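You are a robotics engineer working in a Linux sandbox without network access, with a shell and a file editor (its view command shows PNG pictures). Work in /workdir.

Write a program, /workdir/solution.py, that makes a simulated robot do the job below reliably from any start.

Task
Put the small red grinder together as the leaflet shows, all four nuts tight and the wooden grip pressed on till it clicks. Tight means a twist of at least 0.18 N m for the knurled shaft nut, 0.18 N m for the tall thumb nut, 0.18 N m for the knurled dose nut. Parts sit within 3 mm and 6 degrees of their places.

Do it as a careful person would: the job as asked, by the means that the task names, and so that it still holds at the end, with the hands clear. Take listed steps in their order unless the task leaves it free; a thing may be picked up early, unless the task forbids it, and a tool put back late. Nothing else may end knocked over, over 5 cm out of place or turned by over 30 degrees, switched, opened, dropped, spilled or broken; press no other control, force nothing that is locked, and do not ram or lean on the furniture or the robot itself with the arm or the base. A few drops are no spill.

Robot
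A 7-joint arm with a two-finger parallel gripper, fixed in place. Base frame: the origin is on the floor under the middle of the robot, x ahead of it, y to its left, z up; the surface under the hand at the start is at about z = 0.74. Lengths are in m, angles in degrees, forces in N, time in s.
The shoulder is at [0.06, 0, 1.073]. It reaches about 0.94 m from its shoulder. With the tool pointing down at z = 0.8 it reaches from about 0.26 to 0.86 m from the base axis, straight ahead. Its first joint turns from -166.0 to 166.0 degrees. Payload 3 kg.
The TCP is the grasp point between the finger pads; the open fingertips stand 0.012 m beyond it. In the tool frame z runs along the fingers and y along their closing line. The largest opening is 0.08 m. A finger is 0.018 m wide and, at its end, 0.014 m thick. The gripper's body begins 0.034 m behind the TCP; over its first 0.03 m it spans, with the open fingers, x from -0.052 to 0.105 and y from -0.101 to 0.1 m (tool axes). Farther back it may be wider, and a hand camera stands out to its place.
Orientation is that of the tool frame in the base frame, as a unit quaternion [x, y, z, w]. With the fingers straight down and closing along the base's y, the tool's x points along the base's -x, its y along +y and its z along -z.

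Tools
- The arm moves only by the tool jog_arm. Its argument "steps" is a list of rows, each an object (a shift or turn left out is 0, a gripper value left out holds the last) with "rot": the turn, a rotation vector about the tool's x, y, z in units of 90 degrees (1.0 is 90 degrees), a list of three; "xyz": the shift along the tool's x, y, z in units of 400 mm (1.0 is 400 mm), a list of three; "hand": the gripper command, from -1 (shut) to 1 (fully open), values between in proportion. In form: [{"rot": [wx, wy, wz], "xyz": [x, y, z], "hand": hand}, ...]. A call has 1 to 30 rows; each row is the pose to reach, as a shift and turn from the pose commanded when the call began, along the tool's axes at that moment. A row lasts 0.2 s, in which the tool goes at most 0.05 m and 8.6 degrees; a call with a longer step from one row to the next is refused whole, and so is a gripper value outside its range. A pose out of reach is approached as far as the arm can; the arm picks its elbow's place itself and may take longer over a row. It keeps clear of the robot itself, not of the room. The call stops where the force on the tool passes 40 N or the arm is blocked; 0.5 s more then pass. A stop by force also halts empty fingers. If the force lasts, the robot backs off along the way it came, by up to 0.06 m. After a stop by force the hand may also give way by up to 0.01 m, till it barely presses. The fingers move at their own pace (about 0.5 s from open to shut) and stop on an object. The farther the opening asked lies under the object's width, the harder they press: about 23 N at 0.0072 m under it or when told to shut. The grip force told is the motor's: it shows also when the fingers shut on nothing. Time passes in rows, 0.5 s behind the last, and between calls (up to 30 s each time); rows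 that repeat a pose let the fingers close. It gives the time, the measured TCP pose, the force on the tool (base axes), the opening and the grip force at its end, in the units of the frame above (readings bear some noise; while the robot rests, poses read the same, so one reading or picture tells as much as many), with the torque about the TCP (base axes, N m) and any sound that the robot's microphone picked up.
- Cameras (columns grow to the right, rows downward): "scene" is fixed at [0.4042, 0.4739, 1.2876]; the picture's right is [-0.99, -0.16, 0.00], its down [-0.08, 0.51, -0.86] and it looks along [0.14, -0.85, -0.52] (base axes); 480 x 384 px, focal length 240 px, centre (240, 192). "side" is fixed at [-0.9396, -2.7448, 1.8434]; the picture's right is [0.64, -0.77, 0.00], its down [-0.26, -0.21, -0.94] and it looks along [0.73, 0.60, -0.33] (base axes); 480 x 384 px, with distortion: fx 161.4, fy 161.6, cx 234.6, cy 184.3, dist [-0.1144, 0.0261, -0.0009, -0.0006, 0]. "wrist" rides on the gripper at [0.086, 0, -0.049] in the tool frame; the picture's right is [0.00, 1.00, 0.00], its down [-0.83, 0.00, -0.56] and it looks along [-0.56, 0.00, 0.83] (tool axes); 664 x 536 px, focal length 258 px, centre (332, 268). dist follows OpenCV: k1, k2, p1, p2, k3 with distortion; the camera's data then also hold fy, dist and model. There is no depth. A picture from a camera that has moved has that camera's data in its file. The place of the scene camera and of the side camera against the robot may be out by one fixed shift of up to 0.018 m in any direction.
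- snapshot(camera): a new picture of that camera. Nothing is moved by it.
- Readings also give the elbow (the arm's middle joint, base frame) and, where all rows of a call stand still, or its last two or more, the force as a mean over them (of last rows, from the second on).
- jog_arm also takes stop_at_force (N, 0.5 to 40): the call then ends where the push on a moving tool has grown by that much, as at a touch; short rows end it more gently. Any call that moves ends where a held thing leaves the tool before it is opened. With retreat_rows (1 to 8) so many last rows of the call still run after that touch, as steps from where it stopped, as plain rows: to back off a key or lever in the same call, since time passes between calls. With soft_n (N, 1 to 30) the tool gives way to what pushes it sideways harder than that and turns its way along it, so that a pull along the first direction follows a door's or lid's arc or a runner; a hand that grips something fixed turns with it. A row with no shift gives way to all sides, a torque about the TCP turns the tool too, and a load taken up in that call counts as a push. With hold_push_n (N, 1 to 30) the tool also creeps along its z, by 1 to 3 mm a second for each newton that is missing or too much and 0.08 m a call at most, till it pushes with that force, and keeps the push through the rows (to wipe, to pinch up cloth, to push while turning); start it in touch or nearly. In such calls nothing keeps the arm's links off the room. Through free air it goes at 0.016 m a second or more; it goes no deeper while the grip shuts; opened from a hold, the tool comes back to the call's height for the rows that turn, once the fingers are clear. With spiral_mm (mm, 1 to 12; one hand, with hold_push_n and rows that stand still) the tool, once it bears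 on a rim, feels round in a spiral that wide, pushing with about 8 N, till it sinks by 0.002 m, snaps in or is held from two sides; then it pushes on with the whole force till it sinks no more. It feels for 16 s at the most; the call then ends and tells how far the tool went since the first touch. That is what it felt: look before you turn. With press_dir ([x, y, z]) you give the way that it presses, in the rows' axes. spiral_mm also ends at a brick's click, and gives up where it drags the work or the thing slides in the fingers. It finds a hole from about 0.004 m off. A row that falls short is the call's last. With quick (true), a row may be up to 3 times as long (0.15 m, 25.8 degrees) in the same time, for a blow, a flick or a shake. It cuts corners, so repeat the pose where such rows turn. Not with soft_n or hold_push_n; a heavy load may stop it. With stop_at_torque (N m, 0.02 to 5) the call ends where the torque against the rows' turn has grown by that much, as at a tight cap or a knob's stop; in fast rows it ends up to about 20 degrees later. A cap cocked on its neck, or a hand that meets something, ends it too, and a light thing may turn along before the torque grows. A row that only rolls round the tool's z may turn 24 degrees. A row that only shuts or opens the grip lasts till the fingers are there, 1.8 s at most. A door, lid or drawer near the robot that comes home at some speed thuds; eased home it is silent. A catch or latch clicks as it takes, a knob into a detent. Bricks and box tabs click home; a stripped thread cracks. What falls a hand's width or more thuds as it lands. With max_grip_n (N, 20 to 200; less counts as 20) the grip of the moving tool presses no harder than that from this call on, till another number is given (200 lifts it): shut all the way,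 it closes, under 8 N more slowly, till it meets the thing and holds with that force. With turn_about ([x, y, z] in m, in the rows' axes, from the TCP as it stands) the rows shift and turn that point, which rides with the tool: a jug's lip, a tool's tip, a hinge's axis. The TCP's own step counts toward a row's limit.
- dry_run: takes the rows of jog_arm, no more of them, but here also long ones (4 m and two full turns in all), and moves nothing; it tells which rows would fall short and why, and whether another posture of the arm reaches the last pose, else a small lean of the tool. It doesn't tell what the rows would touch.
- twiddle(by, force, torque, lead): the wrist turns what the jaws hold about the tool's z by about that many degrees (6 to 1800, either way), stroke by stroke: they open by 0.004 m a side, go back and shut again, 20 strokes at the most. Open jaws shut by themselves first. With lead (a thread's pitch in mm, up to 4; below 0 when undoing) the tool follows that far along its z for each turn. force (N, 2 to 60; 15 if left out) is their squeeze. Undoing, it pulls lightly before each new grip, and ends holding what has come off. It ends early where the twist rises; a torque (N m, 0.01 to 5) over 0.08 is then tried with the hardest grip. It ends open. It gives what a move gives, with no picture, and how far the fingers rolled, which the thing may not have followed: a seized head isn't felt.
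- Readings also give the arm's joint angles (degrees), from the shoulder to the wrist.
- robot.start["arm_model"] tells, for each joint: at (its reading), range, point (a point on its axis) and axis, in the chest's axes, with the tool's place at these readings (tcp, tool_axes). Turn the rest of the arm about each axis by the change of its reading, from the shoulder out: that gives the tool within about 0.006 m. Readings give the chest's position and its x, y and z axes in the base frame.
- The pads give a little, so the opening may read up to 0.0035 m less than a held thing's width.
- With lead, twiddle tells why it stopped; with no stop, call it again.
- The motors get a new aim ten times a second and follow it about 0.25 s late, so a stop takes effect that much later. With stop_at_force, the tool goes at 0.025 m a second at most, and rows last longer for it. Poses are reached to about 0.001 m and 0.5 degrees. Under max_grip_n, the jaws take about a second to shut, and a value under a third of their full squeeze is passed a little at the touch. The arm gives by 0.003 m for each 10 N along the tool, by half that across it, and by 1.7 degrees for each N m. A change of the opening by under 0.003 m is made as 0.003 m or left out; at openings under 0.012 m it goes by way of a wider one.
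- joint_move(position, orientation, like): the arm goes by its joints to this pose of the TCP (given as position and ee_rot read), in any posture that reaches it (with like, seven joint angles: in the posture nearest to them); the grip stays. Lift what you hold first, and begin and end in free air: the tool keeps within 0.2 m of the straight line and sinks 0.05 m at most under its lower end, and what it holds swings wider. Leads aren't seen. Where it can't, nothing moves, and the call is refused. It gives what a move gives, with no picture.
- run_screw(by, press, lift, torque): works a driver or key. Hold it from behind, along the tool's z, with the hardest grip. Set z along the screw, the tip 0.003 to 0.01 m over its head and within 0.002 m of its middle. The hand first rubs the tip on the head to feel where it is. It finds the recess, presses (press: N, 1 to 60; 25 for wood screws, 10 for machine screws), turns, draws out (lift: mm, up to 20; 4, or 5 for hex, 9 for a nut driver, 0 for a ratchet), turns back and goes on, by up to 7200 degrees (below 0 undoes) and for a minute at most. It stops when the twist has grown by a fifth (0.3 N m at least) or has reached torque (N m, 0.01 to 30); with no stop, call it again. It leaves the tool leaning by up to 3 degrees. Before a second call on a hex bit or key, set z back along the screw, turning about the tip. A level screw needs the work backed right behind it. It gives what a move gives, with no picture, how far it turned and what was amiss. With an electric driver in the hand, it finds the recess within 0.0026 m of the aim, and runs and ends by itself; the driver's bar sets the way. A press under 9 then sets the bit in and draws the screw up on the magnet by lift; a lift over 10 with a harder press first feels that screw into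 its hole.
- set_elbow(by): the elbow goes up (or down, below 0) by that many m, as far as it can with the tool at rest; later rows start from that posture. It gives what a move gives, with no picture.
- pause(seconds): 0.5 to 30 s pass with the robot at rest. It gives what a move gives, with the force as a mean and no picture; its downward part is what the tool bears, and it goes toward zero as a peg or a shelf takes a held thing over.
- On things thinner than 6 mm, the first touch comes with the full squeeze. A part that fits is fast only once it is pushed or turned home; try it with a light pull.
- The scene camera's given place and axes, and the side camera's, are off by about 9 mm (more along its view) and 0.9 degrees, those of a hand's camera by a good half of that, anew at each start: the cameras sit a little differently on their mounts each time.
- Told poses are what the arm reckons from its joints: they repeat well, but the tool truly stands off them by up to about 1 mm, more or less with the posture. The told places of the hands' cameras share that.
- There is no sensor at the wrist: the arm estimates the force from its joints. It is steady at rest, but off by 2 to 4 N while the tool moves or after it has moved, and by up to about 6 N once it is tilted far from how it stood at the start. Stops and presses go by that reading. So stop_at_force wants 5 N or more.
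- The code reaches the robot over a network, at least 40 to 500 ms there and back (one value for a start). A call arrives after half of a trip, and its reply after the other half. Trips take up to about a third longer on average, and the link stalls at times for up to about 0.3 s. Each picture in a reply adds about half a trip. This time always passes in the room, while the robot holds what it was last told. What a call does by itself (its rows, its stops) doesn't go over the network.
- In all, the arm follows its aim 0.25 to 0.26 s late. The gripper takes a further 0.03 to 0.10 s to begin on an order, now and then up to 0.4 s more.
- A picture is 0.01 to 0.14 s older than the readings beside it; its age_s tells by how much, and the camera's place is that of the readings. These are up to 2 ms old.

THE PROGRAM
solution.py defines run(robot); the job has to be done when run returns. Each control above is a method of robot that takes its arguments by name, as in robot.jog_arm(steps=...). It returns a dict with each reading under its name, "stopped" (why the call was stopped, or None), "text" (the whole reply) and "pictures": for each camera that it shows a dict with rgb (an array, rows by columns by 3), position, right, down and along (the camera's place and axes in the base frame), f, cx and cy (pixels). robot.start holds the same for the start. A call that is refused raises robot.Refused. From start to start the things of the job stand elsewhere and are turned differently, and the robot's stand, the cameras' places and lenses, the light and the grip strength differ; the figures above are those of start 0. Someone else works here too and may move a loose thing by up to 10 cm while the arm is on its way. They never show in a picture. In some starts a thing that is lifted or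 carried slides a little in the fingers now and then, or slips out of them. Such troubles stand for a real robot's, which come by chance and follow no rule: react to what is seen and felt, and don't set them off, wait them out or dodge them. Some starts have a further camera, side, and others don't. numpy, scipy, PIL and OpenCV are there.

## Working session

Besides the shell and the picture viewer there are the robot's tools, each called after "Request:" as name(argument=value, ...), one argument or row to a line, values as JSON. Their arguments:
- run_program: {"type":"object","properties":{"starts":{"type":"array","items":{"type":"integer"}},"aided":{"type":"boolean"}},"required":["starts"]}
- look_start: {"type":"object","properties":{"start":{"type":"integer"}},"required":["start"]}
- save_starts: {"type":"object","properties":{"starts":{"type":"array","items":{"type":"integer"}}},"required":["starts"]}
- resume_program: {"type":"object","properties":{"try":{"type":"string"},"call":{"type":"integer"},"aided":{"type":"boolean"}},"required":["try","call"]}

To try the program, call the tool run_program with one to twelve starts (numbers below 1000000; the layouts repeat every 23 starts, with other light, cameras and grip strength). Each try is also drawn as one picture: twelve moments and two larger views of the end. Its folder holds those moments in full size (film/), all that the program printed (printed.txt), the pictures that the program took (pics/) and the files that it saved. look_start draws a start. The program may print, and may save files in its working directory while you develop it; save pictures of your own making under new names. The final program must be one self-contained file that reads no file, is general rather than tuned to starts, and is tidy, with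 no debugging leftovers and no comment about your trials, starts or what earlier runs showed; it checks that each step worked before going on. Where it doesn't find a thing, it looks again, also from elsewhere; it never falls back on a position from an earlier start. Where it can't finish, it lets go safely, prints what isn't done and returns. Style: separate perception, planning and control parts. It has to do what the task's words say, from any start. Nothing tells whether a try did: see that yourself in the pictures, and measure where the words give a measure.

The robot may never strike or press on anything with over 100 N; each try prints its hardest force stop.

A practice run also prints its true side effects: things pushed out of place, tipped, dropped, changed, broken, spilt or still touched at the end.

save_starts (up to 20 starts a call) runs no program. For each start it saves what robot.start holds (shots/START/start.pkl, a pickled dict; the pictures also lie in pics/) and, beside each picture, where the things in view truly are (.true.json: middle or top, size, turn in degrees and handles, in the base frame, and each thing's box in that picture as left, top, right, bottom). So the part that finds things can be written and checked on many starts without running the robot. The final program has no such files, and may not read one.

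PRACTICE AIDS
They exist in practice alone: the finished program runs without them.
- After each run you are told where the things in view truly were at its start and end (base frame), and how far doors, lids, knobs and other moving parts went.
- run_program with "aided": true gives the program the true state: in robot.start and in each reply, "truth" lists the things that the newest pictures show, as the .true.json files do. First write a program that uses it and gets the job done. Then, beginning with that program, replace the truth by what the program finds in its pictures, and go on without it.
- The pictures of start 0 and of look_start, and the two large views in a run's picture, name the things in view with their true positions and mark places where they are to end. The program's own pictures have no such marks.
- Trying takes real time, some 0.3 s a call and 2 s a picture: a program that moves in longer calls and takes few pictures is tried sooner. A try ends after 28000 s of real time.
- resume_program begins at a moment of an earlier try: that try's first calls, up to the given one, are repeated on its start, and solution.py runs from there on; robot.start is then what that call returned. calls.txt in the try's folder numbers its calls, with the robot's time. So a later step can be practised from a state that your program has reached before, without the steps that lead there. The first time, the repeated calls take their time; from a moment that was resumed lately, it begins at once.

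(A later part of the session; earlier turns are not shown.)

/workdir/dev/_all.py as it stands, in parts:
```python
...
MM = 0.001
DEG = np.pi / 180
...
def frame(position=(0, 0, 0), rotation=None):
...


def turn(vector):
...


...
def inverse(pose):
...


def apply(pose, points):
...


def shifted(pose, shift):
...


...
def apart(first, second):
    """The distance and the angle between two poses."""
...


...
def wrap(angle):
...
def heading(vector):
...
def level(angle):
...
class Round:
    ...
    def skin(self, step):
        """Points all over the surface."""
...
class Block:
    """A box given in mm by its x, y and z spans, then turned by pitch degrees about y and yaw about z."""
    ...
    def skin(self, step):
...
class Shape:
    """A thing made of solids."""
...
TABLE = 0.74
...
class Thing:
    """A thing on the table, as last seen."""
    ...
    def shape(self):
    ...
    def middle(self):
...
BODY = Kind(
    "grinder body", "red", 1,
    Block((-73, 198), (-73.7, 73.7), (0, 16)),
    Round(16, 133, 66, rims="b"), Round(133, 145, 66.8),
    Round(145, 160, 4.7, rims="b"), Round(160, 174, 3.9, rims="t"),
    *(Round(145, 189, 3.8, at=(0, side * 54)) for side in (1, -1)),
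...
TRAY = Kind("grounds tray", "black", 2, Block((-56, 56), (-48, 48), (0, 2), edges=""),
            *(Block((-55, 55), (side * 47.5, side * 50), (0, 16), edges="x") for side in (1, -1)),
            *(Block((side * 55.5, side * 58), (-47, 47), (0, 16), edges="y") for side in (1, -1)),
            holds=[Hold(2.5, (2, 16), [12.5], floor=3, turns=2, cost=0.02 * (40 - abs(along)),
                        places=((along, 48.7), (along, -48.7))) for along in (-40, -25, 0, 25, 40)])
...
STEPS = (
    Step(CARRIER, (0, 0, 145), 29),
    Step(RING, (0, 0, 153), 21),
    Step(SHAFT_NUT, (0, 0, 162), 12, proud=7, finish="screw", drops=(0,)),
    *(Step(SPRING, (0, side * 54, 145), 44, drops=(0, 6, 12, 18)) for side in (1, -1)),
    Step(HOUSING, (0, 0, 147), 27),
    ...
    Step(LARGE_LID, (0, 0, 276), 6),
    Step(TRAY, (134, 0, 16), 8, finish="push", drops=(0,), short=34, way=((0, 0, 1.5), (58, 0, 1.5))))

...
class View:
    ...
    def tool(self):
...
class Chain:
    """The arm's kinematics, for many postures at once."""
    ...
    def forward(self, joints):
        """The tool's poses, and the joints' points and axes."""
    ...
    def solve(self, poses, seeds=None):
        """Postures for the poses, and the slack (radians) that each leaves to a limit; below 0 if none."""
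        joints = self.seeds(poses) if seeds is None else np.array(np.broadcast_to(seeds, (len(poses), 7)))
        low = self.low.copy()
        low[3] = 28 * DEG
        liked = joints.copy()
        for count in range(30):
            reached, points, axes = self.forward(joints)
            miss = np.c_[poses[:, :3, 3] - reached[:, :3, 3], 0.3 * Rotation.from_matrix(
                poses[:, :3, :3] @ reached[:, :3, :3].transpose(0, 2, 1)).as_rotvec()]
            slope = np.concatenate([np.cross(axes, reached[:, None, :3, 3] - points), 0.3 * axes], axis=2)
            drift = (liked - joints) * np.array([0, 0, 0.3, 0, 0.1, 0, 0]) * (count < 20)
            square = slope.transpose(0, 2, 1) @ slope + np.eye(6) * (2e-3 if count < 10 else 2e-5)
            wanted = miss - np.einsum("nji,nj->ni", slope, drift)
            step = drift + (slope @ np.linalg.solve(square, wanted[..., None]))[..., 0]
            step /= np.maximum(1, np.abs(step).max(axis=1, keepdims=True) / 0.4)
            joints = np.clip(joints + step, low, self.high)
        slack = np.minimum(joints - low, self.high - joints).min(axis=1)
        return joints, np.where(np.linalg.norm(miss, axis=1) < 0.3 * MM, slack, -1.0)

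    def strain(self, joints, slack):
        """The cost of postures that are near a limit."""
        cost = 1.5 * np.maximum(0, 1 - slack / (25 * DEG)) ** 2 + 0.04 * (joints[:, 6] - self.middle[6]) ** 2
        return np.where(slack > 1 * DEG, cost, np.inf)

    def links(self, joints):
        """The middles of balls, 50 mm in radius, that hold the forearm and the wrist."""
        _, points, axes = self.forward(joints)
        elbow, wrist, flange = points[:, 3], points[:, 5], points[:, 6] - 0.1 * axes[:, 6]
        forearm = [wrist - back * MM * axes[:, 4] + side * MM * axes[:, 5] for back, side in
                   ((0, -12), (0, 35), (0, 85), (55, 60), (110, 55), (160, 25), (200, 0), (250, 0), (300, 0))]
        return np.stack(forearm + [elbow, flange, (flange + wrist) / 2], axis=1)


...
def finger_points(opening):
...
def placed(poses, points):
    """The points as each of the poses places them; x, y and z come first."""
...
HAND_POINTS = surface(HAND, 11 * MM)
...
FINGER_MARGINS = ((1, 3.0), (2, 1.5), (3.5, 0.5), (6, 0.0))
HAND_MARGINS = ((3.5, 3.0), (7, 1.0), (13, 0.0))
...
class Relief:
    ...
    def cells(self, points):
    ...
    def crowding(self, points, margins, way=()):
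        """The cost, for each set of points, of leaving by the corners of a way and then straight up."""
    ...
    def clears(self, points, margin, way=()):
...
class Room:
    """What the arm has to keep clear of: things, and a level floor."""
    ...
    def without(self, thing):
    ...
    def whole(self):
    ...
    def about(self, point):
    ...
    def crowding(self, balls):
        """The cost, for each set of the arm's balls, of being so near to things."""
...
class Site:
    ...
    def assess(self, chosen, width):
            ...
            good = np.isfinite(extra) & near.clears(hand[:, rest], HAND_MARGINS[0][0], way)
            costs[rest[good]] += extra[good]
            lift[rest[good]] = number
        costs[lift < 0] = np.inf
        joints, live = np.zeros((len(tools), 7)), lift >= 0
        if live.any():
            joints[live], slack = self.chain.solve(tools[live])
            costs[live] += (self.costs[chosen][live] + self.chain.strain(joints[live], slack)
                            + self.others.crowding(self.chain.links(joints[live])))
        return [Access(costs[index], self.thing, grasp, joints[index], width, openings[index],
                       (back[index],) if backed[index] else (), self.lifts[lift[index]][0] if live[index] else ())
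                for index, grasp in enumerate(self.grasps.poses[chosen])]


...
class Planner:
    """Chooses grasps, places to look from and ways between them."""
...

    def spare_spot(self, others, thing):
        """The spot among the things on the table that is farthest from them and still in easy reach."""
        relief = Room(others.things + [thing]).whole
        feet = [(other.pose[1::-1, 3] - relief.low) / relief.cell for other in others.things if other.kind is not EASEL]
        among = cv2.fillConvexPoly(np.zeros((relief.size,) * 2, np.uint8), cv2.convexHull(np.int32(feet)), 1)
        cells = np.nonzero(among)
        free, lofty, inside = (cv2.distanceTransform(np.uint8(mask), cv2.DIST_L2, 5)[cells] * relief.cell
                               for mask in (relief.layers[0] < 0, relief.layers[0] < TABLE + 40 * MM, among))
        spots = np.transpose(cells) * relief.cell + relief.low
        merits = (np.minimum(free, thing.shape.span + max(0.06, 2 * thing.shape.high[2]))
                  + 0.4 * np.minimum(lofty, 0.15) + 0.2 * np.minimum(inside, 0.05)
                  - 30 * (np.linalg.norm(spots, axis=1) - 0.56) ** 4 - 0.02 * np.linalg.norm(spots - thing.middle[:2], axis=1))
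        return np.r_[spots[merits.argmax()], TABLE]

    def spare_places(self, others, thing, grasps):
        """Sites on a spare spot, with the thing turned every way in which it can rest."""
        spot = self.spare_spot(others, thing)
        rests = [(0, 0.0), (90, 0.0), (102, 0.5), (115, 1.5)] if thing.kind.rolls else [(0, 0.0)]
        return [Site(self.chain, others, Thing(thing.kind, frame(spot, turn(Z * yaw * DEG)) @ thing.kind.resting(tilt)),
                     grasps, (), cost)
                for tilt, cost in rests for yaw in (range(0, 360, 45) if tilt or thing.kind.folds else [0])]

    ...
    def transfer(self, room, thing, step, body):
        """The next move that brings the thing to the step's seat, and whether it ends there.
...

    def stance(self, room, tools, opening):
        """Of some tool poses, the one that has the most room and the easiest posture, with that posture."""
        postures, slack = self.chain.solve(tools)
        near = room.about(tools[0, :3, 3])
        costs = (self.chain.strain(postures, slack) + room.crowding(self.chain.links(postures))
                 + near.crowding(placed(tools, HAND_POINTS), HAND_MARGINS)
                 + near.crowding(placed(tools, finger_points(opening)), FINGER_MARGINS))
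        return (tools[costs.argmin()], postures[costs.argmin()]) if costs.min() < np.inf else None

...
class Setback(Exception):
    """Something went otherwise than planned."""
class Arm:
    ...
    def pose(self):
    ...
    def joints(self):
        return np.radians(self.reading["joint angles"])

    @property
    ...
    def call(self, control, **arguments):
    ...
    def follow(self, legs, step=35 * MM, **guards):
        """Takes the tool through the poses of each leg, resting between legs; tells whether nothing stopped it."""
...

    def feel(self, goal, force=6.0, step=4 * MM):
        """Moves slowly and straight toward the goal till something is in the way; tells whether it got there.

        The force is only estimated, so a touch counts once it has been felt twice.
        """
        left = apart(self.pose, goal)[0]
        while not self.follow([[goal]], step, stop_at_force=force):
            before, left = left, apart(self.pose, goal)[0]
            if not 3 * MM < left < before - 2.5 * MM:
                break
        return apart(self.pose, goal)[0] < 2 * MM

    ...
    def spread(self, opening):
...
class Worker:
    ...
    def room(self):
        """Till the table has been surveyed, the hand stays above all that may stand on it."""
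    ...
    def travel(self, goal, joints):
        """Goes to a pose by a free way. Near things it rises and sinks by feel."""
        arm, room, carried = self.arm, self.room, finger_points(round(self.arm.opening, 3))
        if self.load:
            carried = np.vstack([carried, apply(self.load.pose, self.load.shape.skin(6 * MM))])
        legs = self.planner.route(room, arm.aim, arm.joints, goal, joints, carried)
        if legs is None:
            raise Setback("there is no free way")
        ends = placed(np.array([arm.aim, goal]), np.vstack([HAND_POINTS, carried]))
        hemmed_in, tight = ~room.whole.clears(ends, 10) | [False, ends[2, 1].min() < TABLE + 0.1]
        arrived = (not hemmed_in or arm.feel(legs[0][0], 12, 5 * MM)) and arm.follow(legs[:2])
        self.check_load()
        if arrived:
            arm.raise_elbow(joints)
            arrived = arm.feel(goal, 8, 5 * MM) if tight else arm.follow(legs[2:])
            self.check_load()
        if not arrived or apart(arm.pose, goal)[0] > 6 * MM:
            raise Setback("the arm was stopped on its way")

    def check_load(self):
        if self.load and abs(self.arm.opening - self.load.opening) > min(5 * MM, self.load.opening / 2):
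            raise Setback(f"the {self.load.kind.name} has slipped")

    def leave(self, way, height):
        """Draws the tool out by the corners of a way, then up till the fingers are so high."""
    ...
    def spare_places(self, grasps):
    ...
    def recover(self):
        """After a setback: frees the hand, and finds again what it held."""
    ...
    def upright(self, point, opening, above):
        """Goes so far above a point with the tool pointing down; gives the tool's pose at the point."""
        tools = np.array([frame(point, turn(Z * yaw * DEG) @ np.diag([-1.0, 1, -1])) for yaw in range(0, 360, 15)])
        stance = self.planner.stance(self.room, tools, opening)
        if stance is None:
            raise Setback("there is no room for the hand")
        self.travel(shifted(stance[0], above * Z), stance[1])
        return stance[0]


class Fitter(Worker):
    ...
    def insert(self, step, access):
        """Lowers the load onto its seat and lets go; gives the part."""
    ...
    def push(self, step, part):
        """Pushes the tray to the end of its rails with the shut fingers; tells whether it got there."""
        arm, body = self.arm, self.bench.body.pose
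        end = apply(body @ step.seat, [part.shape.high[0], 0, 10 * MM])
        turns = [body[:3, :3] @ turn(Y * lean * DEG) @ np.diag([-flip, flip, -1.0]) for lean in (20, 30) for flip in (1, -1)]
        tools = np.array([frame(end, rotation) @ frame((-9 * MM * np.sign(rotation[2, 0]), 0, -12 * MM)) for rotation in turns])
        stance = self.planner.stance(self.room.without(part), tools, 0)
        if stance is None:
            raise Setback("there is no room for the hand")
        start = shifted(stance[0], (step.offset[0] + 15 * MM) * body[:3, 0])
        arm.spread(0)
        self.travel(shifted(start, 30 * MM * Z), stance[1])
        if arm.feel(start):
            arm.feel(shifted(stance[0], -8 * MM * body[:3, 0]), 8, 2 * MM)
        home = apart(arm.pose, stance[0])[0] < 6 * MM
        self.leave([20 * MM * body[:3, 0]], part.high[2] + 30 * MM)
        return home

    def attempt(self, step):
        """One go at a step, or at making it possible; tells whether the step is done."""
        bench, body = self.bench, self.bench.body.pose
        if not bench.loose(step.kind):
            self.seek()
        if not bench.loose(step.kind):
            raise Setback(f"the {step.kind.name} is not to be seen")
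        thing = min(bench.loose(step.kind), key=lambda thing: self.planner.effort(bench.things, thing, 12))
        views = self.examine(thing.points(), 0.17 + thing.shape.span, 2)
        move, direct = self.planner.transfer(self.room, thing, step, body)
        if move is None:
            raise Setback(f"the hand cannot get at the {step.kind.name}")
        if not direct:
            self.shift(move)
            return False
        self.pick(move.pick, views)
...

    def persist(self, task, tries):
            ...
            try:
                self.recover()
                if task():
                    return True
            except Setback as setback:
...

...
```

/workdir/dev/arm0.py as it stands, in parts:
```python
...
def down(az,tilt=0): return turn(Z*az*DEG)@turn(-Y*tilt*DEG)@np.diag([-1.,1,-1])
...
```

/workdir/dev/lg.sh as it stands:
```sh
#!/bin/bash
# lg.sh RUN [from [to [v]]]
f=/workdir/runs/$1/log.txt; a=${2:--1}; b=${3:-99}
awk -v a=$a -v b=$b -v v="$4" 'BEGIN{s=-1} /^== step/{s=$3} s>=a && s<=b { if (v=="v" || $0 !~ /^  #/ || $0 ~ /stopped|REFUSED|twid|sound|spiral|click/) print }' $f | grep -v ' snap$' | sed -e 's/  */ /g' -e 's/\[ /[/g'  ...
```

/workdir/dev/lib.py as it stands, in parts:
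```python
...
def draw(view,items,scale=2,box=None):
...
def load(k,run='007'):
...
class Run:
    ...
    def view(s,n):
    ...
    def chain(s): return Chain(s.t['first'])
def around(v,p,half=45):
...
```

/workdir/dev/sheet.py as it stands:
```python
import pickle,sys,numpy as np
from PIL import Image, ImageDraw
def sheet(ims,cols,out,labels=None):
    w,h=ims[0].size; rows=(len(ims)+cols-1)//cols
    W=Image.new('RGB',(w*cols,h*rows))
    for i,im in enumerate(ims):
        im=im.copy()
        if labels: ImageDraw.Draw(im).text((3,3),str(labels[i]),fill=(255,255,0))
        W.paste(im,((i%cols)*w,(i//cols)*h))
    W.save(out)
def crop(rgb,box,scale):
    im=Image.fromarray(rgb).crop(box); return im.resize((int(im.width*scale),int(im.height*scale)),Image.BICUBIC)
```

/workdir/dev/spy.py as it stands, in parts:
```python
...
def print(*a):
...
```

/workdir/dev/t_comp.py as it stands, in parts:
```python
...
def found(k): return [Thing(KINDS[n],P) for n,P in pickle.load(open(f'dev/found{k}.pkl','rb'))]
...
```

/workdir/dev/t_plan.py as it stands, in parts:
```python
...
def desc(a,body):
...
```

```bash
cd /workdir && cat > dev/ed.py <<'E'
def sub(f,a,b):
    f='/workdir/'+(f if '/' in f else 'src/'+f+'.py'); s=open(f).read(); assert s.count(a)==1,(f,a[:60],s.count(a)); open(f,'w').write(s.replace(a,b))
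def cut(f,a,z,b):
    """replace from a up to (not including) z; z=None: to the end"""
    f='/workdir/'+(f if '/' in f else 'src/'+f+'.py'); s=open(f).read(); assert s.count(a)==1,(f,a[:60],s.count(a)); i=s.index(a); j=len(s) if z is None else s.index(z,i+1); open(f,'w').write(s[:i]+b+s[j:])
E
python3 - <<'E'
import sys; sys.path.insert(0,'dev')
from ed import *
cut('e_chain','    def strain(','    def links(','''    def ease(self, joints, slack):
        """The slack, less what an elbow that is folded tight takes from it."""
        return np.where(slack >= 0, np.minimum(slack, 163 * DEG - joints[:, 3]), -np.inf)

    def strain(self, joints, slack):
        """The cost of postures that are near a limit."""
        cost = 1.5 * np.maximum(0, 1 - self.ease(joints, slack) / (25 * DEG)) ** 2 + 0.04 * (joints[:, 6] - self.middle[6]) ** 2
        return np.where(slack > 1 * DEG, cost, np.inf)

''')
cut('f_plan','    def spare_spot(','    def spare_places(','''    def spare_spot(self, others, thing):
        """The spot on the table that is farthest from other things and still in easy reach."""
        relief, body = Room(others.things + [thing]).whole, next(other for other in others.things if other.kind is BODY)
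        spots = apply(body.pose, np.mgrid[-140:200:4, -500:501:4, 0:1].reshape(3, -1).T * MM)
        free, lofty = (cv2.distanceTransform(np.uint8(relief.layers[0] < top), cv2.DIST_L2, 5).ravel()[relief.cells(spots.T)]
                       * relief.cell for top in (0, TABLE + 40 * MM))
        reach = np.linalg.norm((spots - self.chain.shoulder)[:, :2], axis=1)
        merits = (np.minimum(free, thing.shape.span + max(0.06, 2 * thing.shape.high[2])) + 0.4 * np.minimum(lofty, 0.15)
                  - 30 * (reach - 0.55) ** 4 - 0.02 * np.linalg.norm(spots - thing.middle, axis=1))
        return spots[merits.argmax()]

''')
cut('f_plan','    def stance(',None,'''    def stance(self, room, strokes, opening):
        """Of some strokes (lists of tool poses), the one with the most room and ease, with its first posture."""
        tools = np.vstack(strokes)
        postures, slack = self.chain.solve(tools)
        near = room.about(tools[0, :3, 3])
        costs = (self.chain.strain(postures, slack) + room.crowding(self.chain.links(postures))
                 + near.crowding(placed(tools, HAND_POINTS), HAND_MARGINS)
                 + near.crowding(placed(tools, finger_points(opening)), FINGER_MARGINS)).reshape(len(strokes), -1).sum(axis=1)
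        if costs.min() == np.inf:
            return None
        return strokes[costs.argmin()], postures[costs.argmin() * len(strokes[0])]

    def swing(self, room, first, last, moving, margin, lowest):
        """The tool's poses as the joints go from one posture to another; None if things or a least height are in the way."""
        postures = np.linspace(first, last, 2 + int(np.abs(last - first).max() / (1.5 * DEG)))
        arc = self.chain.forward(postures)[0]
        points = placed(arc, moving)
        free = points[2].min() > lowest and room.whole.clears(points, margin).all()
        return arc if free and room.crowding(self.chain.links(postures)).max() < 1.5 + 30 / margin ** 2 else None

    def climb(self, room, tool, joints, height, moving):
        """The poses by which the tool gets up to a height, and the posture there.

        It rises straight as far as that is easy for the arm, and then at a slant toward easier reach.
        """
        rise = max(0.0, height - tool[2, 3])
        straight = np.array([shifted(tool, share * rise * Z) for share in np.linspace(0, 1, 2 + int(rise / 0.025))])
        postures, slack = self.chain.solve(straight, joints)
        ease = self.chain.ease(postures, slack)
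        top = np.argmin(np.r_[ease[1:] > min(ease[0] - DEG, 6 * DEG), False])
        if top == len(straight) - 1 and postures[top, 3] < 157 * DEG:
            return straight[top:], postures[top]
        outward = (tool[:3, 3] - self.chain.shoulder) * [1, 1, 0]
        easier = heading(outward) + np.pi * (np.linalg.norm(outward) > 0.5)
        further, ends = self.chain.solve(np.array([
            shifted(straight[-1], shift * level(easier + side * DEG))
            for shift in (0.03, 0.06, 0.1, 0.16, 0.24) for side in (0, 30, -30, 60, -60)]), postures[top])
        for posture in further[self.chain.ease(further, ends) > 6 * DEG]:
            arc = self.swing(room, postures[top], posture, moving, 4, room.floor)
            if arc is not None:
                return np.vstack([straight[top:top + 1], arc[1:]]), posture
        top = np.argmin(np.r_[slack[1:] >= 0, False])
        return straight[top:top + 1], postures[top]

    def route(self, room, start, joints, goal, goal_joints, carried):
        """Legs of tool poses from start to goal: up, across as the joints swing, and down.

        carried are the points of the fingers and of what they hold, in the tool's frame. On the way
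        across they stay above all that is loose, since it may have been moved.
        """
        moving = np.vstack([HAND_POINTS, carried])
        lowest = max(room.floor, TABLE + 0.1) + 15 * MM
        for height in np.arange(min(start[2, 3], goal[2, 3]), TABLE + 0.6, 0.02):
            if all(placed(tool[None], moving)[2].min() + max(0.0, height - tool[2, 3]) > lowest for tool in (start, goal)):
                rising, first = self.climb(room, start, joints, height, moving)
                sinking, last = self.climb(room, goal, goal_joints, height, moving)
                arc = self.swing(room, first, last, moving, 16, lowest)
                if arc is not None:
                    return [rising[:1], np.vstack([rising[1:], arc[1:-1], sinking[::-1]]), goal[None]]
        return None
''')
sub('g_arm','''        return np.radians(self.reading["joint angles"])
''','''        """The joint angles; of the two sets for the shoulder that give this posture, the usual one."""
        joints = np.radians(self.reading["joint angles"])
        if self.flipped:
            joints[:3] = wrap(joints[0] + np.pi), -joints[1], wrap(joints[2] + np.pi)
        return joints

    @property
    def flipped(self):
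        return abs(self.reading["joint angles"][2]) > 100
''')
sub('g_arm','''    def feel(self''','''    def take_posture(self, joints):
        self.call("joint_move", position=self.reading["position"], orientation=self.reading["ee_rot"],
                  like=np.degrees(joints).tolist())
        self.aim = self.pose

    def feel(self''')
sub('h_hand','''            arrived = arm.feel(goal, 8, 5 * MM) if tight else arm.follow(legs[2:])
            self.check_load()
''','''        if arrived and apart(arm.aim, goal)[0] > 1.5 * MM:
            arrived = arm.feel(goal, 8, 5 * MM) if tight else arm.follow(legs[2:])
            self.check_load()
''')
sub('h_hand','''    def check_load(self):''','''    def unwind(self):
        """If the shoulder has swung round, sets it right, high above everything."""
        if self.arm.flipped:
            self.upright(0.5 * level(heading(self.arm.pose[:3, 3])) + (TABLE + 0.42) * Z, self.arm.opening, 0)
            self.arm.take_posture(self.arm.chain.solve(self.arm.pose[None])[0][0])

    def check_load(self):''')
cut('h_hand','        tools = np.array([frame(point, turn(Z * yaw',None,'''        strokes = [[frame(point, turn(Z * yaw * DEG) @ np.diag([-1.0, 1, -1]))] for yaw in range(0, 360, 15)]
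        (tool,), joints = self.stance(self.room, strokes, opening)
        self.travel(shifted(tool, above * Z), joints)
        return tool

    def stance(self, room, strokes, opening):
        stance = self.planner.stance(room, strokes, opening)
        if stance is None:
            raise Setback("there is no room for the hand")
        return stance
''')
cut('i_job','        end = apply(body @ step.seat, [part','    def attempt(','''        strokes = []
        for place, roll, leans in itertools.product((0, -20, 20), (0, -15, 15), ((0, 10), (0, 18), (10, 25))):
            corner = body @ step.seat @ frame((part.shape.high[0], place * MM, 10 * MM))
            strokes.append([corner @ frame(short * X, turn(X * roll * DEG) @ turn(Y * lean * DEG) @ turn(X * np.pi))
                            @ frame((9 * MM, 0, -12 * MM)) for short, lean in zip((step.offset[0] + 10 * MM, 0), leans)])
        (start, end), joints = self.stance(self.room.without(part), strokes, 0)
        arm.spread(0)
        self.travel(shifted(start, 25 * MM * Z), joints)
        if arm.feel(start):
            arm.feel(shifted(end, -8 * MM * body[:3, 0]), 8, 2 * MM)
        home = apart(arm.pose, end)[0] < 6 * MM
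        self.leave([12 * MM * body[:3, 0]], part.high[2] + 20 * MM)
        return home

''')
sub('i_job','''                self.recover()
''','''                self.recover()
                self.unwind()
''')
sub('b_kit','short=34, way=((0, 0, 1.5), (58, 0, 1.5))','short=42, way=((0, 0, 1.5), (50, 0, 1.5))')
E
cat > dev/t.py <<'E'
from t_plan import *
for k in range(12):
    d=pickle.load(open(f'runs/007_start{k}/shots.pkl','rb')); body=d['body']; F=found(k); P=Planner(Chain(d['start']))
    F=[t for t in F if not t.kind.holds or t.kind is TRAY]+[Thing(s.kind,body@s.seat) for s in STEPS[:-1]]
    th=next(t for t in F if t.kind is TRAY); th.loose=True; step=STEPS[-1]; t0=time.time()
    mv,direct=P.transfer(Room(F),th,step,body)
    if not mv: print(k,None); continue
    a=mv.place; T=shifted(a.thing.pose@a.grasp,a.held_way[-1]+20*MM*Z) if direct else a.thing.pose@a.grasp
    p=mv.pick; S=shifted(p.thing.pose@p.grasp,(0,*p.held_way)[-1]+25*MM*Z); room=Room(F).without(th)
    legs=P.route(room,S,p.joints,T,a.joints,np.vstack([finger_points(.003),apply(inverse(a.grasp),TRAY.shape.skin(6*MM))]))
    B=lambda T:(apply(inverse(body),T[:3,3])*1000).round().astype(int)
    print(k,direct,f'{mv.cost:.1f}',desc(p,body),desc(a,body),B(T),np.degrees(P.chain.solve(T[None],a.joints)[0][0]).round().astype(int),legs and [B(legs[0][0]),B(legs[1][-12]),B(legs[1][-1])],f'{time.time()-t0:.1f}')
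E
python3 dev/t.py | sed 's/array//g'; grep -n -B3 -A2 ' elbow' runs/012_start11/log.txt | sed -n 1,6p | cut -c1-150
```

```text
0 True 2.1 c0.6 lean5 o7 c1.6 lean5 o7S [266 -49  55] [ 14   8 -22 171   3  -2  34] [([136, 248, 342]), ([251, -35, 344]), ([266, -49, 342])] 1.1
1 True 0.8 c0.2 lean5 o7 c0.6 lean5 o7S [266  49  55] [ 37  11   2 163   1   1  -7] [([238, 235, 223]), ([239, 152, 226]), ([266,  49, 223])] 0.4
2 True 3.3 c0.9 lean5 o7 c2.4 lean5 o7S [266  49  55] [ 68   4  -5 174  10  -7   8] None 1.9
3 True 3.7 c2.2 lean5 o7S c1.4 lean5 o7S [266  49  55] [ 39   8 -14 171   3  -3  22] [([122, 217, 246]), ([223,  82, 252]), ([266,  49, 246])] 0.5
4 True 1.7 c0.6 lean4 o7 c1.2 lean5 o7S [266 -49  55] [ 77   9 -12 168  -1  -2  22] [([161, 222, 243]), ([253, -34, 245]), ([266, -49, 243])] 0.5
5 True 2.0 c0.9 lean5 o7 c1.2 lean5 o7S [266 -49  55] [ 78   9 -12 168  -1  -2  23] [([170, 271, 323]), ([252, -32, 325]), ([266, -49, 323])] 0.7
6 True 0.4 c0.2 lean5 o7 c0.3 lean5 o7S [266  49  55] [ -5  14   1 158   1   4  -5] [([242, 203, 224]), ([241, 178, 224]), ([266,  49, 224])] 0.4
7 True 1.6 c0.5 lean4 o7 c1.1 lean5 o7S [266 -49  55] [ 46   9 -16 167  -6   0  37] [([158, 240, 322]), ([252, -33, 324]), ([266, -49, 322])] 0.7
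8 True 2.4 c1.2 lean5 o7 c1.2 lean5 o7S [266 -49  55] [ 77   9 -12 169  -1  -2  22] [([214, 108,  42]), ([221,  28, 245]), ([266, -49, 242])] 0.6
9 True 4.6 c2.7 lean35 o7 c1.8 lean35 o7S [268 -49  57] [ 76  10  -4 157 -89  32 -23] [([130, 214, 283]), ([201,   8, 280]), ([268, -49, 283])] 0.7
38-  #593 jog_[4] t1537 [-46.1 165.9 168.1] l0 F[0.7 0.  1.5] o27.1 g0 q[ 19  28  18 107 -12  47  24]
39-  #595 snap
40-  #596 jog_[18] t1543 [-95.7 248.5 168. ] l0 F[-0.5  0.7  0.3] o27.1 g0 q[  1  43  36  88 -28  58 -95]
41: elbow [0.3068, 0.0841, 1.269]
42-  #597 set_[0.02] t1544 [-95.7 248.6 168.2] l0 F[0.7 0.2 0.4] o27.1 g0 q[  12   39   22   89  -16   55 -101]
43-  #598 jog_[1] t1545 [-96.8 248.4 168.1] l0 F[0.4 0.  0.4] o27.1 g0 q[  12   40   22   88  -16   55 -101]Traceback (most recent call last):
  File "/workdir/dev/t.py", line 12, in <module>
    print(k,direct,f'{mv.cost:.1f}',desc(p,body),desc(a,body),B(T),np.degrees(P.chain.solve(T[None],a.joints)[0][0]).round().astype(int),legs and [B(legs[0][0]),B(legs[1][-12]),B(legs[1][-1])],f'{time.time()-t0:.1f}')
                                                                                                                                                                   ~~~~~~~^^^^^
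IndexError: index -12 is out of bounds for axis 0 with size 11
```

```bash
cd /workdir && python3 - <<'E'
import sys; sys.path.insert(0,'dev')
from ed import *
sub('e_chain','''        low = self.low.copy()
        low[3] = 28 * DEG
''','''        low, high = self.low.copy(), self.high.copy()
        low[3], high[3] = 28 * DEG, 184 * DEG  # where the elbow cannot fold so far, the arm swings it aside
''')
sub('e_chain','joints = np.clip(joints + step, low, self.high)','joints = np.clip(joints + step, low, high)')
sub('e_chain','np.minimum(joints - low, self.high - joints)','np.minimum(joints - low, high - joints)')
sub('f_plan','''        ease = self.chain.ease(postures, slack)
        top = np.argmin(np.r_[ease[1:] > min(ease[0] - DEG, 6 * DEG), False])
        if top == len(straight) - 1 and postures[top, 3] < 157 * DEG:
''','''        easy = (slack > np.clip(slack[0] - DEG, 0, 6 * DEG)) & (postures[:, 3] < 158 * DEG)
        top = np.argmin(np.r_[easy[1:], False])
        if top == len(straight) - 1:
''')
sub('f_plan','''                            + self.others.crowding(self.chain.links(joints[live])))
''','''                            + self.others.crowding(self.chain.links(joints[live])))
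            if self.held_way:
                tools[:, :3, 3] += self.held_way[-1]
                costs[live] += self.chain.strain(*self.chain.solve(tools[live], joints[live]))
''')
sub('dev/t.py','B(legs[1][-12])','B(legs[1][np.argmax(legs[1][:,2,3]+1e-4*np.arange(len(legs[1])))])')
E
python3 dev/t.py | sed 's/array//g'
```

```text
0 True 4.6 c0.6 lean5 o7 c4.0 lean5 o7S [266 -49  55] [ 14   8 -22 171   3  -2  34] [([136, 248, 342]), ([218,   1, 347]), ([266, -49, 342])] 1.5
1 True 2.2 c0.2 lean5 o7 c2.0 lean5 o7S [266  49  55] [ 37  11   2 163   1   1  -7] [([238, 235, 223]), ([244, 122, 226]), ([266,  49, 223])] 0.6
2 True 5.7 c1.9 lean34 o7 c3.7 lean35 o7S [268 -49  57] [  76    5    2  165 -136   27  -12] [([269, 254, 225]), ([268, -49, 225]), ([268, -49, 225])] 0.6
3 True 5.1 c2.9 lean5 o7S c2.1 lean5 o7S [266 -49  55] [ 48  11 -13 162 -10   3  46] [([252, 128,  46]), ([263, -45, 246]), ([266, -49, 246])] 0.8
4 True 3.8 c0.6 lean4 o7 c3.3 lean5 o7S [266 -49  55] [ 77   9 -12 168  -1  -2  22] [([161, 222, 243]), ([222,   8, 249]), ([266, -49, 243])] 0.6
5 True 4.1 c0.9 lean5 o7 c3.2 lean5 o7S [266 -49  55] [ 78   9 -12 168  -1  -2  23] [([170, 271, 323]), ([211,  31, 331]), ([266, -49, 323])] 0.8
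6 True 1.3 c0.2 lean5 o7 c1.1 lean5 o7S [266 -49  55] [ 12  14  -3 157  -3   4  13] [([222, 108, 222]), ([248,  -8, 223]), ([266, -49, 222])] 0.5
7 True 3.5 c0.5 lean4 o7 c3.0 lean5 o7S [266 -49  55] [ 46   9 -16 167  -6   0  37] [([158, 240, 322]), ([248, -29, 324]), ([266, -49, 322])] 0.9
8 True 4.5 c1.2 lean5 o7 c3.3 lean5 o7S [266 -49  55] [ 77   9 -12 169  -1  -2  22] [([214, 108,  42]), ([225,  20, 245]), ([266, -49, 242])] 0.7
9 True 5.3 c2.7 lean35 o7 c2.6 lean35 o7S [268 -49  57] [ 76  10  -4 157 -89  32 -23] [([130, 214, 283]), ([268, -49, 283]), ([268, -49, 283])] 0.6
10 True 1.5 c0.2 lean6 o7 c1.3 lean5 o7S [266  49  55] [ 19  13   6 159   6   3 -25] [([258, 175, 221]), ([257, 104, 223]), ([266,  49, 221])] 0.5
11 True 7.4 c3.0 lean15 o7S c4.4 lean15 o7S [267 -49  56] [ 83  13 -10 172  15 -18  13] [([ 48, 230, 366]), ([147,  43, 403]), ([267, -49, 366])] 0.8
```

```bash
cd /workdir && python3 - <<'E'
import sys; sys.path.insert(0,'dev')
from ed import *
sub('e_chain','''        cost = 1.5 * np.maximum(0, 1 - self.ease(joints, slack) / (25 * DEG)) ** 2 + 0.04 * (joints[:, 6] - self.middle[6]) ** 2
''','''        cost = (1.5 * np.maximum(0, 1 - self.ease(joints, slack) / (25 * DEG)) ** 2
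                + 0.3 * joints[:, 4] ** 4 + 0.04 * (joints[:, 6] - self.middle[6]) ** 2)
''')
E
python3 dev/t.py | sed 's/array//g' | cut -c1-90; python3 dev/build.py spy resume=012_start11:18
```

```text
0 True 4.6 c0.6 lean5 o7 c4.0 lean5 o7S [266 -49  55] [ 14   8 -22 171   3  -2  34] [([136
1 True 2.2 c0.2 lean5 o7 c2.0 lean5 o7S [266  49  55] [ 37  11   2 163   1   1  -7] [([238
2 True 6.3 c1.5 lean1 o7 c4.8 lean0 o7S [266 -49  54] [ 76   6   0 170   0   4  31] [([184
3 True 5.1 c2.9 lean5 o7S c2.1 lean5 o7S [266 -49  55] [ 48  11 -13 162 -10   3  46] [([25
4 True 3.8 c0.6 lean4 o7 c3.3 lean5 o7S [266 -49  55] [ 77   9 -12 168  -1  -2  22] [([161
5 True 4.1 c0.9 lean5 o7 c3.2 lean5 o7S [266 -49  55] [ 78   9 -12 168  -1  -2  23] [([170
6 True 1.3 c0.2 lean5 o7 c1.1 lean5 o7S [266 -49  55] [ 12  14  -3 157  -3   4  13] [([222
7 True 3.5 c0.5 lean4 o7 c3.0 lean5 o7S [266 -49  55] [ 46   9 -16 167  -6   0  37] [([158
8 True 4.5 c1.2 lean5 o7 c3.3 lean5 o7S [266 -49  55] [ 77   9 -12 169  -1  -2  22] [([214
9 True 6.5 c3.5 lean5 o7 c2.9 lean5 o7S [266 -49  55] [ 82  10 -18 164 -17   5  81] [([132
10 True 1.5 c0.2 lean6 o7 c1.3 lean5 o7S [266  49  55] [ 19  13   6 159   6   3 -25] [([25
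11 True 7.4 c3.0 lean15 o7S c4.4 lean15 o7S [267 -49  56] [ 83  13 -10 172  15 -18  13] [(
resume call 627
2299 lines
```

Request:
resume_program(
  try="012_start11",
  call=627,
  aided=true,
)

```text
start 11: the program ran to its end; ended at 1723 s after 60 calls; force stops 0; side effects: none; picture: runs/013_start11/film.png
truly, at the start (base frame, m): burr carrier middle [0.188, 0.731, 0.747], turned 160.0 degrees; burr ring middle [0.109, 0.655, 0.744], turned 96.0 degrees; coil spring middle [0.204, 0.374, 0.751], turned 118.0 degrees; coil spring middle [0.205, 0.662, 0.751], turned 59.0 degrees; burr housing middle [0.026, 0.784, 0.765], turned 48.0 degrees; amber hopper middle [0.375, 0.665, 0.789], turned 134.0 degrees; finger guard middle [0.269, 0.802, 0.778], turned 93.0 degrees; large hopper lid middle [0.627, 0.387, 0.755], turned -26.0 degrees; doser star middle [0.288, 0.227, 0.75], turned -98.0 degrees; dose plate middle [0.577, 0.218, 0.747], turned 43.0 degrees; doser sweeper middle [0.57, 0.126, 0.746], turned -136.0 degrees; doser glass middle [0.77, 0.168, 0.779], turned 54.0 degrees; small doser lid middle [0.611, 0.043, 0.755], turned -109.0 degrees; grounds tray middle [0.447, 0.27, 0.748], turned -49.0 degrees; knurled shaft nut middle [-0.02, 0.537, 0.747], turned 17.0 degrees; tall thumb nut middle [0.252, 0.529, 0.753], turned -119.0 degrees
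truly, at the end (base frame, m): coil spring middle [0.465, 0.418, 0.896], turned 26.0 degrees; burr housing middle [0.428, 0.456, 0.912], turned -45.0 degrees; amber hopper middle [0.428, 0.456, 0.973], turned 120.0 degrees; large hopper lid middle [0.428, 0.455, 1.031], turned -61.0 degrees; dose plate middle [0.348, 0.377, 0.867], turned 164.0 degrees; doser glass middle [0.348, 0.376, 0.879], turned -44.0 degrees; small doser lid middle [0.35, 0.378, 0.927], turned -65.0 degrees; grounds tray middle [0.33, 0.36, 0.764], turned 135.0 degrees; tall thumb nut middle [0.39, 0.494, 0.932], turned -6.0 degrees; tall thumb nut middle [0.466, 0.418, 0.932], turned -58.0 degrees; wooden lever grip middle [0.412, 0.313, 0.849], turned -39.0 degrees
```

```bash
cd /workdir && W=200 dev/lg.sh 013_start11 18 18 v | head -60
```

```text
== step 18 grounds tray (call 628)
 #629 [10] t1588 [118.5 195.3 160.8] l0 F[0.9 0.3 0.7] o28.6 g0 q[10 6 18 141 -3 34 -109]
 #632 [26] t1595 [116.2 121.1 168.1] l12 F[0.4 -0.4 0.] o28.6 g0 q[21 4 14 140 16 40 63]
 plan 0s grounds tray direct 7.4 [c3.0 lean15 w2 o16S at[117.4 144.3 7.4] q[32 34 -1 120 -4 41 -187]] -> [c4.4 lean15 w2 o16S at[176. -0. 24.] q[76 21 -9 163 9 -17 14]]
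 #635 [1] h15 t1598 [116.2 121.1 168.1] l12 F[0.4 -0.4 0.] o15.8 g0 q[21 4 14 140 16 40 63]
 #636 [30] t1604 [90.7 162.5 277.] l11 F[-1. 0. 1.1] o15.8 g0 q[22 2 10 123 4 66 -94]
 #637 [14] t1608 [80. 195.6 275.7] l15 F[-1.6 0.5 1.5] o15.8 g0 q[19 7 13 116 -5 72 -188]
 #638 [30, 8] t1614 [79.6 195.6 129.] l15 F[1. 0.2 2.] o15.8 g0 q[21 20 10 122 -8 53 -184]
 #639 [15, 8] t1618 [79.8 194.9 55.4] l15 F[-1.6 0.6 2.5] o15.8 g0 q[21 29 9 121 -11 45 -182]
 confirm grounds tray True s0.92 n3 d[-0.4 -0.2 -0.3] r[0.2 0.2 -0.1] TRUTH off[0.8 0.4 0.1] tilt0 yaw-4
 #642 [1] t1620 [79.5 196.3 47.7] l14 F[-0.9 -0.2 2.] o15.8 g0 q[21 30 10 121 -11 44 -183]
 #643 [10, 6.0] t1622 [79.7 196.2 18.6] l15 F[0.3 1. 2.2] o15.8 g0 q[21 34 9 120 -12 41 -182]
 #644 [1] h0 t1623 [79.7 196.1 18.7] l15 F[0.4 1.1 2.2] o2.4 g25 q[21 34 9 120 -12 41 -182]
 grip grounds tray s0.73 n232 o2.4 d[0.1 0.1 0.2] r[-0.4 0.1 0.2] TRUTH off[0.8 0.3 -0.] tilt0 yaw-4
 #647 [2, 12] t1625 [79.7 196.1 22.] l15 F[0.7 1. 0.4] o2.4 g25 q[21 34 10 120 -12 41 -182]
 #648 [12, 12] t1628 [48. 227.8 23.3] l15 F[-0.9 0.5 1.1] o2.4 g25 q[20 38 8 112 -11 46 -185]
 #649 [7, 12] t1630 [47.8 228.6 48.1] l15 F[0.2 0.6 -0.1] o2.4 g26 q[20 35 9 112 -11 48 -186]
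 #650 [30] t1637 [196.8 -1.1 375.5] l10 F[0.7 0.4 -0.3] o2.4 g25 q[24 -39 29 146 13 62 -49]
 #651 [7] t1639 [267.3 -49.4 346.9] l15 F[2.5 -0.4 0.2] o2.4 g25 q[27 -60 36 161 34 61 -7]
 elbow [-0.07, -0.1431, 1.336]
 #652 set_[0.05] t1641 [266.9 -49.2 346.6] l15 F[1.2 0.9 -0.4] o2.4 g25 q[53 -50 13 162 6 53 15]
 #653 [30, 8] t1647 [267. -48.6 198.2] l15 F[1.1 1. 1.6] o2.4 g25 q[38 -34 40 174 34 24 0]
 #654 [29, 8] t1654 [267. -48.4 54.] l15 F[1.6 0.7 0.2] o2.4 g24 q[-80 -15 148 172 -4 -19 29]
 track s0.74 SLID d[-1.9 0.3 1.1] r[-0.2 -0.2 -0.3] TRUTH off[1.5 -0.1 -0.4] tilt1 yaw180
 #657 [1] t1656 [267.9 -48.4 49.2] l15 F[1.5 1.7 -0.3] o2.4 g25 q[-76 -17 142 172 -13 -19 37]
 #658 [7, 6.0] t1658 [268.3 -48.6 36.7] l15 F[1.8 0.8 1.2] o2.4 g25 q[-78 -21 145 170 -14 -22 39]
 #659 [26, 6.0] t1664 [217.5 -48.5 36.7] l15 F[-0.2 0.3 -0.1] o2.4 g25 q[-87 -22 148 163 -20 -17 40]
 #660 [2, 6.0] t1665 [218. -48.7 34.7] l15 F[0.2 0.5 1.3] o2.4 g25 q[-87 -23 149 163 -20 -17 40] stopped in row 2 (force)
 #661 [1] h15 t1666 [218. -48.7 34.7] l15 F[0.3 0.7 0.9] o15.4 g0 q[-87 -23 149 163 -20 -17 40]
 #662 [8, 12] t1668 [218.3 -48.8 66.1] l15 F[1. 0.2 -1.4] o15.4 g0 q[-81 -15 142 165 -19 -11 37]
 #663 [12] t1671 [212.2 -40.8 178.6] l0 F[-0.6 1.4 0.1] o15.4 g0 q[-79 16 137 158 -19 35 75]
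 elbow [0.1181, -0.015, 1.394]
 #664 set_[0.01] t1672 [211.8 -40.9 178.6] l0 F[-0.6 1.5 -0.3] o15.4 g0 q[-81 15 139 158 -18 35 74]
 #667 [22] t1678 [202.3 82.1 163.9] l12 F[1.7 0. 1.4] o15.4 g0 q[-72 36 100 158 -42 37 -53]
 elbow [0.111, -0.0271, 1.3942]
 #668 set_[0.06] t1680 [201.7 82.5 164.4] l12 F[0.6 -1.1 0.4] o15.4 g0 q[-101 14 138 160 6 28 -87]
 inspect grounds tray s0.69 d[1.5 -0.8 -0.6] r[0.4 0.5 0.1] TRUTH off[-0.8 1.2 0.6] tilt0 yaw180
 #671 [1] h0 t1683 [201.7 82.6 164.5] l12 F[0.7 -1.1 0.5] o0.0 g18 q[-101 14 138 160 6 28 -87]
 #672 [16] t1687 [253. 23.3 62.4] l15 F[0.5 -0.4 1.3] o0.0 g18 q[-82 -9 139 161 68 22 -53]
 posture [98 9 -41 161 68 22 -53] planned [47 12 9 159 67 14 -55] crowding [0. 0.]
 #673 [7, 6.0] t1689 [252.9 23.1 37.3] l15 F[0.2 -1.2 1.6] o0.0 g17 q[-81 -17 140 158 80 26 -63]
 #674 [29, 8] t1695 [206.4 22.5 35.1] l22 F[0.4 -0.9 -0.1] o0.0 g18 q[-77 -24 137 152 114 26 -89] stopped in row 27 (force)
 #675 [6, 8] t1696 [206.5 22.2 34.7] l22 F[-0.6 -1.8 -0.2] o0.0 g18 q[-76 -24 136 152 116 26 -90] stopped in row 3 (force)
 #676 [4, 12] t1698 [218.1 22.3 35.1] l22 F[1.4 -0.1 -0.2] o0.0 g17 q[-75 -23 136 154 117 26 -92]
 #677 [10, 12] t1700 [217.7 22.7 72.4] l22 F[0.8 -1. -0.8] o0.0 g18 q[-72 -12 132 156 108 19 -86]
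 #678 [14] t1704 [211.3 -40. 164.6] l12 F[1.3 1.6 0.3] o0.0 g18 q[-95 12 152 162 -37 23 71]
 #681 [16] t1709 [186.2 69.4 164.] l12 F[1.1 -0.3 0.5] o0.0 g18 q[-68 34 98 158 -47 31 -28]
 elbow [0.1109, -0.0102, 1.3949]
 #682 set_[0.06] t1711 [186.4 69.2 163.7] l12 F[0.7 -0.3 0.5] o0.0 g18 q[-100 12 141 161 9 22 -67]
 inspect grounds tray s0.66 d[2.5 -0.2 0.] r[-1.2 -0.2 0.3] TRUTH off[0.7 -1. -0.] tilt0 yaw180
 #685 [9] t1716 [128. 74.3 420.2] l0 F[1.1 1.2 0.3] o0.0 g18 q[-94 24 143 125 -15 75 -33]
 elbow [0.08, -0.053, 1.395]
 #686 set_[0.01] t1717 [128. 74.3 419.8] l0 F[0.6 1.2 0.5] o0.0 g18 q[-107 21 155 126 -9 74 -38]
 #687 join[[0.3898, 0.3131, 1.1598], [-0.705, 0.709, 0.0, 0.0], [43.52073234475812, -18.97220270419449, 0.0009002231886258542, 125.73276629681932, -0.003288659631132278, 73.23533714670077, -46.1529039
hardest ['1, the hardest at 40 N']
```

View /workdir/runs/013_start11/film.png

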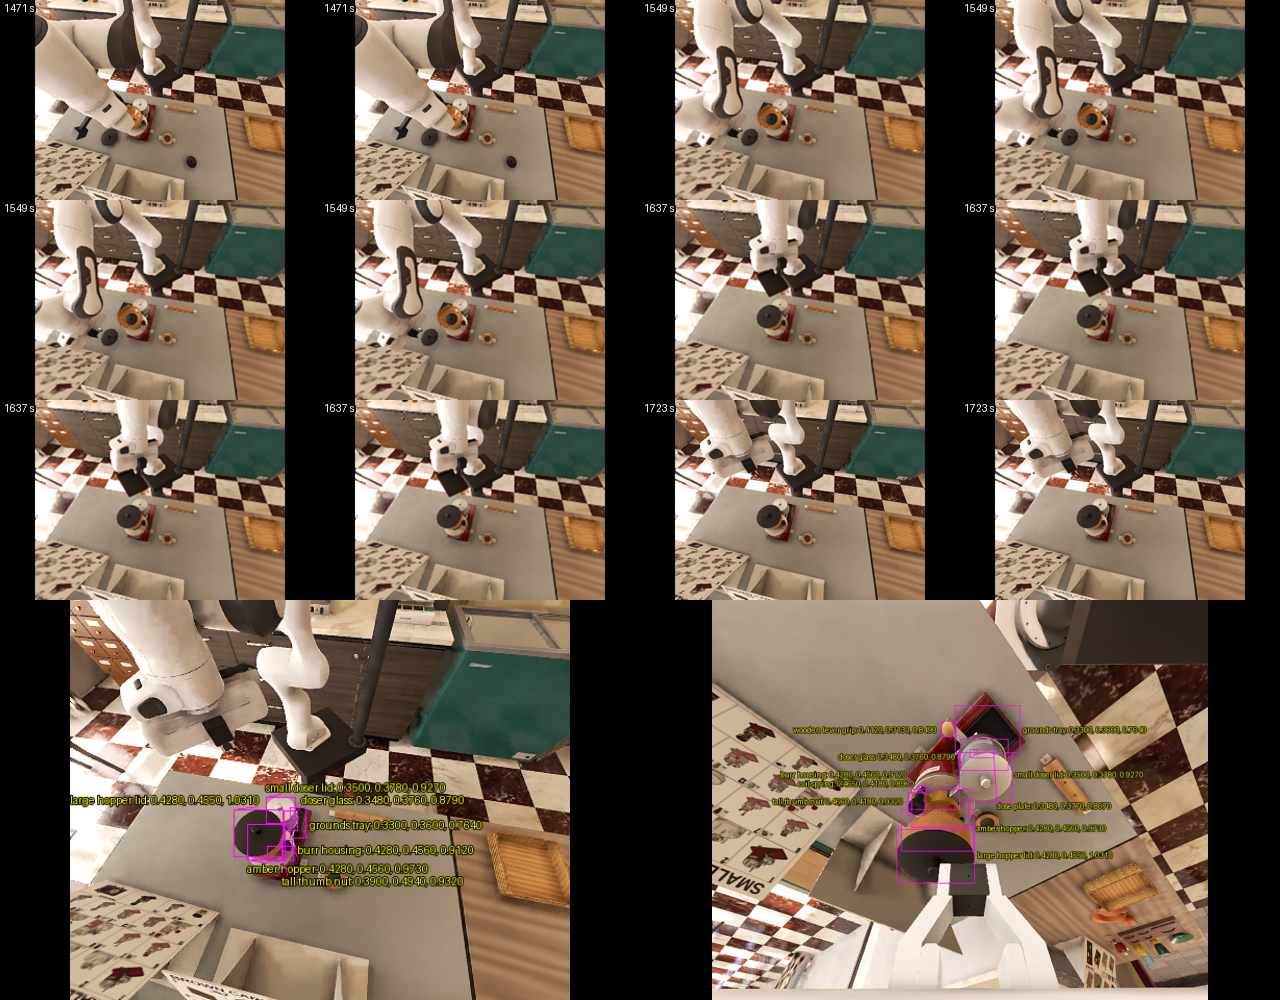

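```bash
cd /workdir && cat > dev/t.py <<'E'
from lib import *
r=Run('012_start11'); body=r.body
r2=Run('013_start11')
ims=[]
print(r2.numbers)
for rr,n in ((r2,656),(r2,666),(r2,680),(r2,684)):
    v=rr.view(n); p=apply(body,[.11,0,.02]); box=around(v,p,110)
    ims.append(draw(v,[(Shape(Block((70,79),(-60,60),(16,24))),body)],3,box))
sheet(ims,2,'v/a.png')
E
python3 dev/t.py
```

```text
[631, 634, 641, 646, 656, 666, 670, 680, 684]
```

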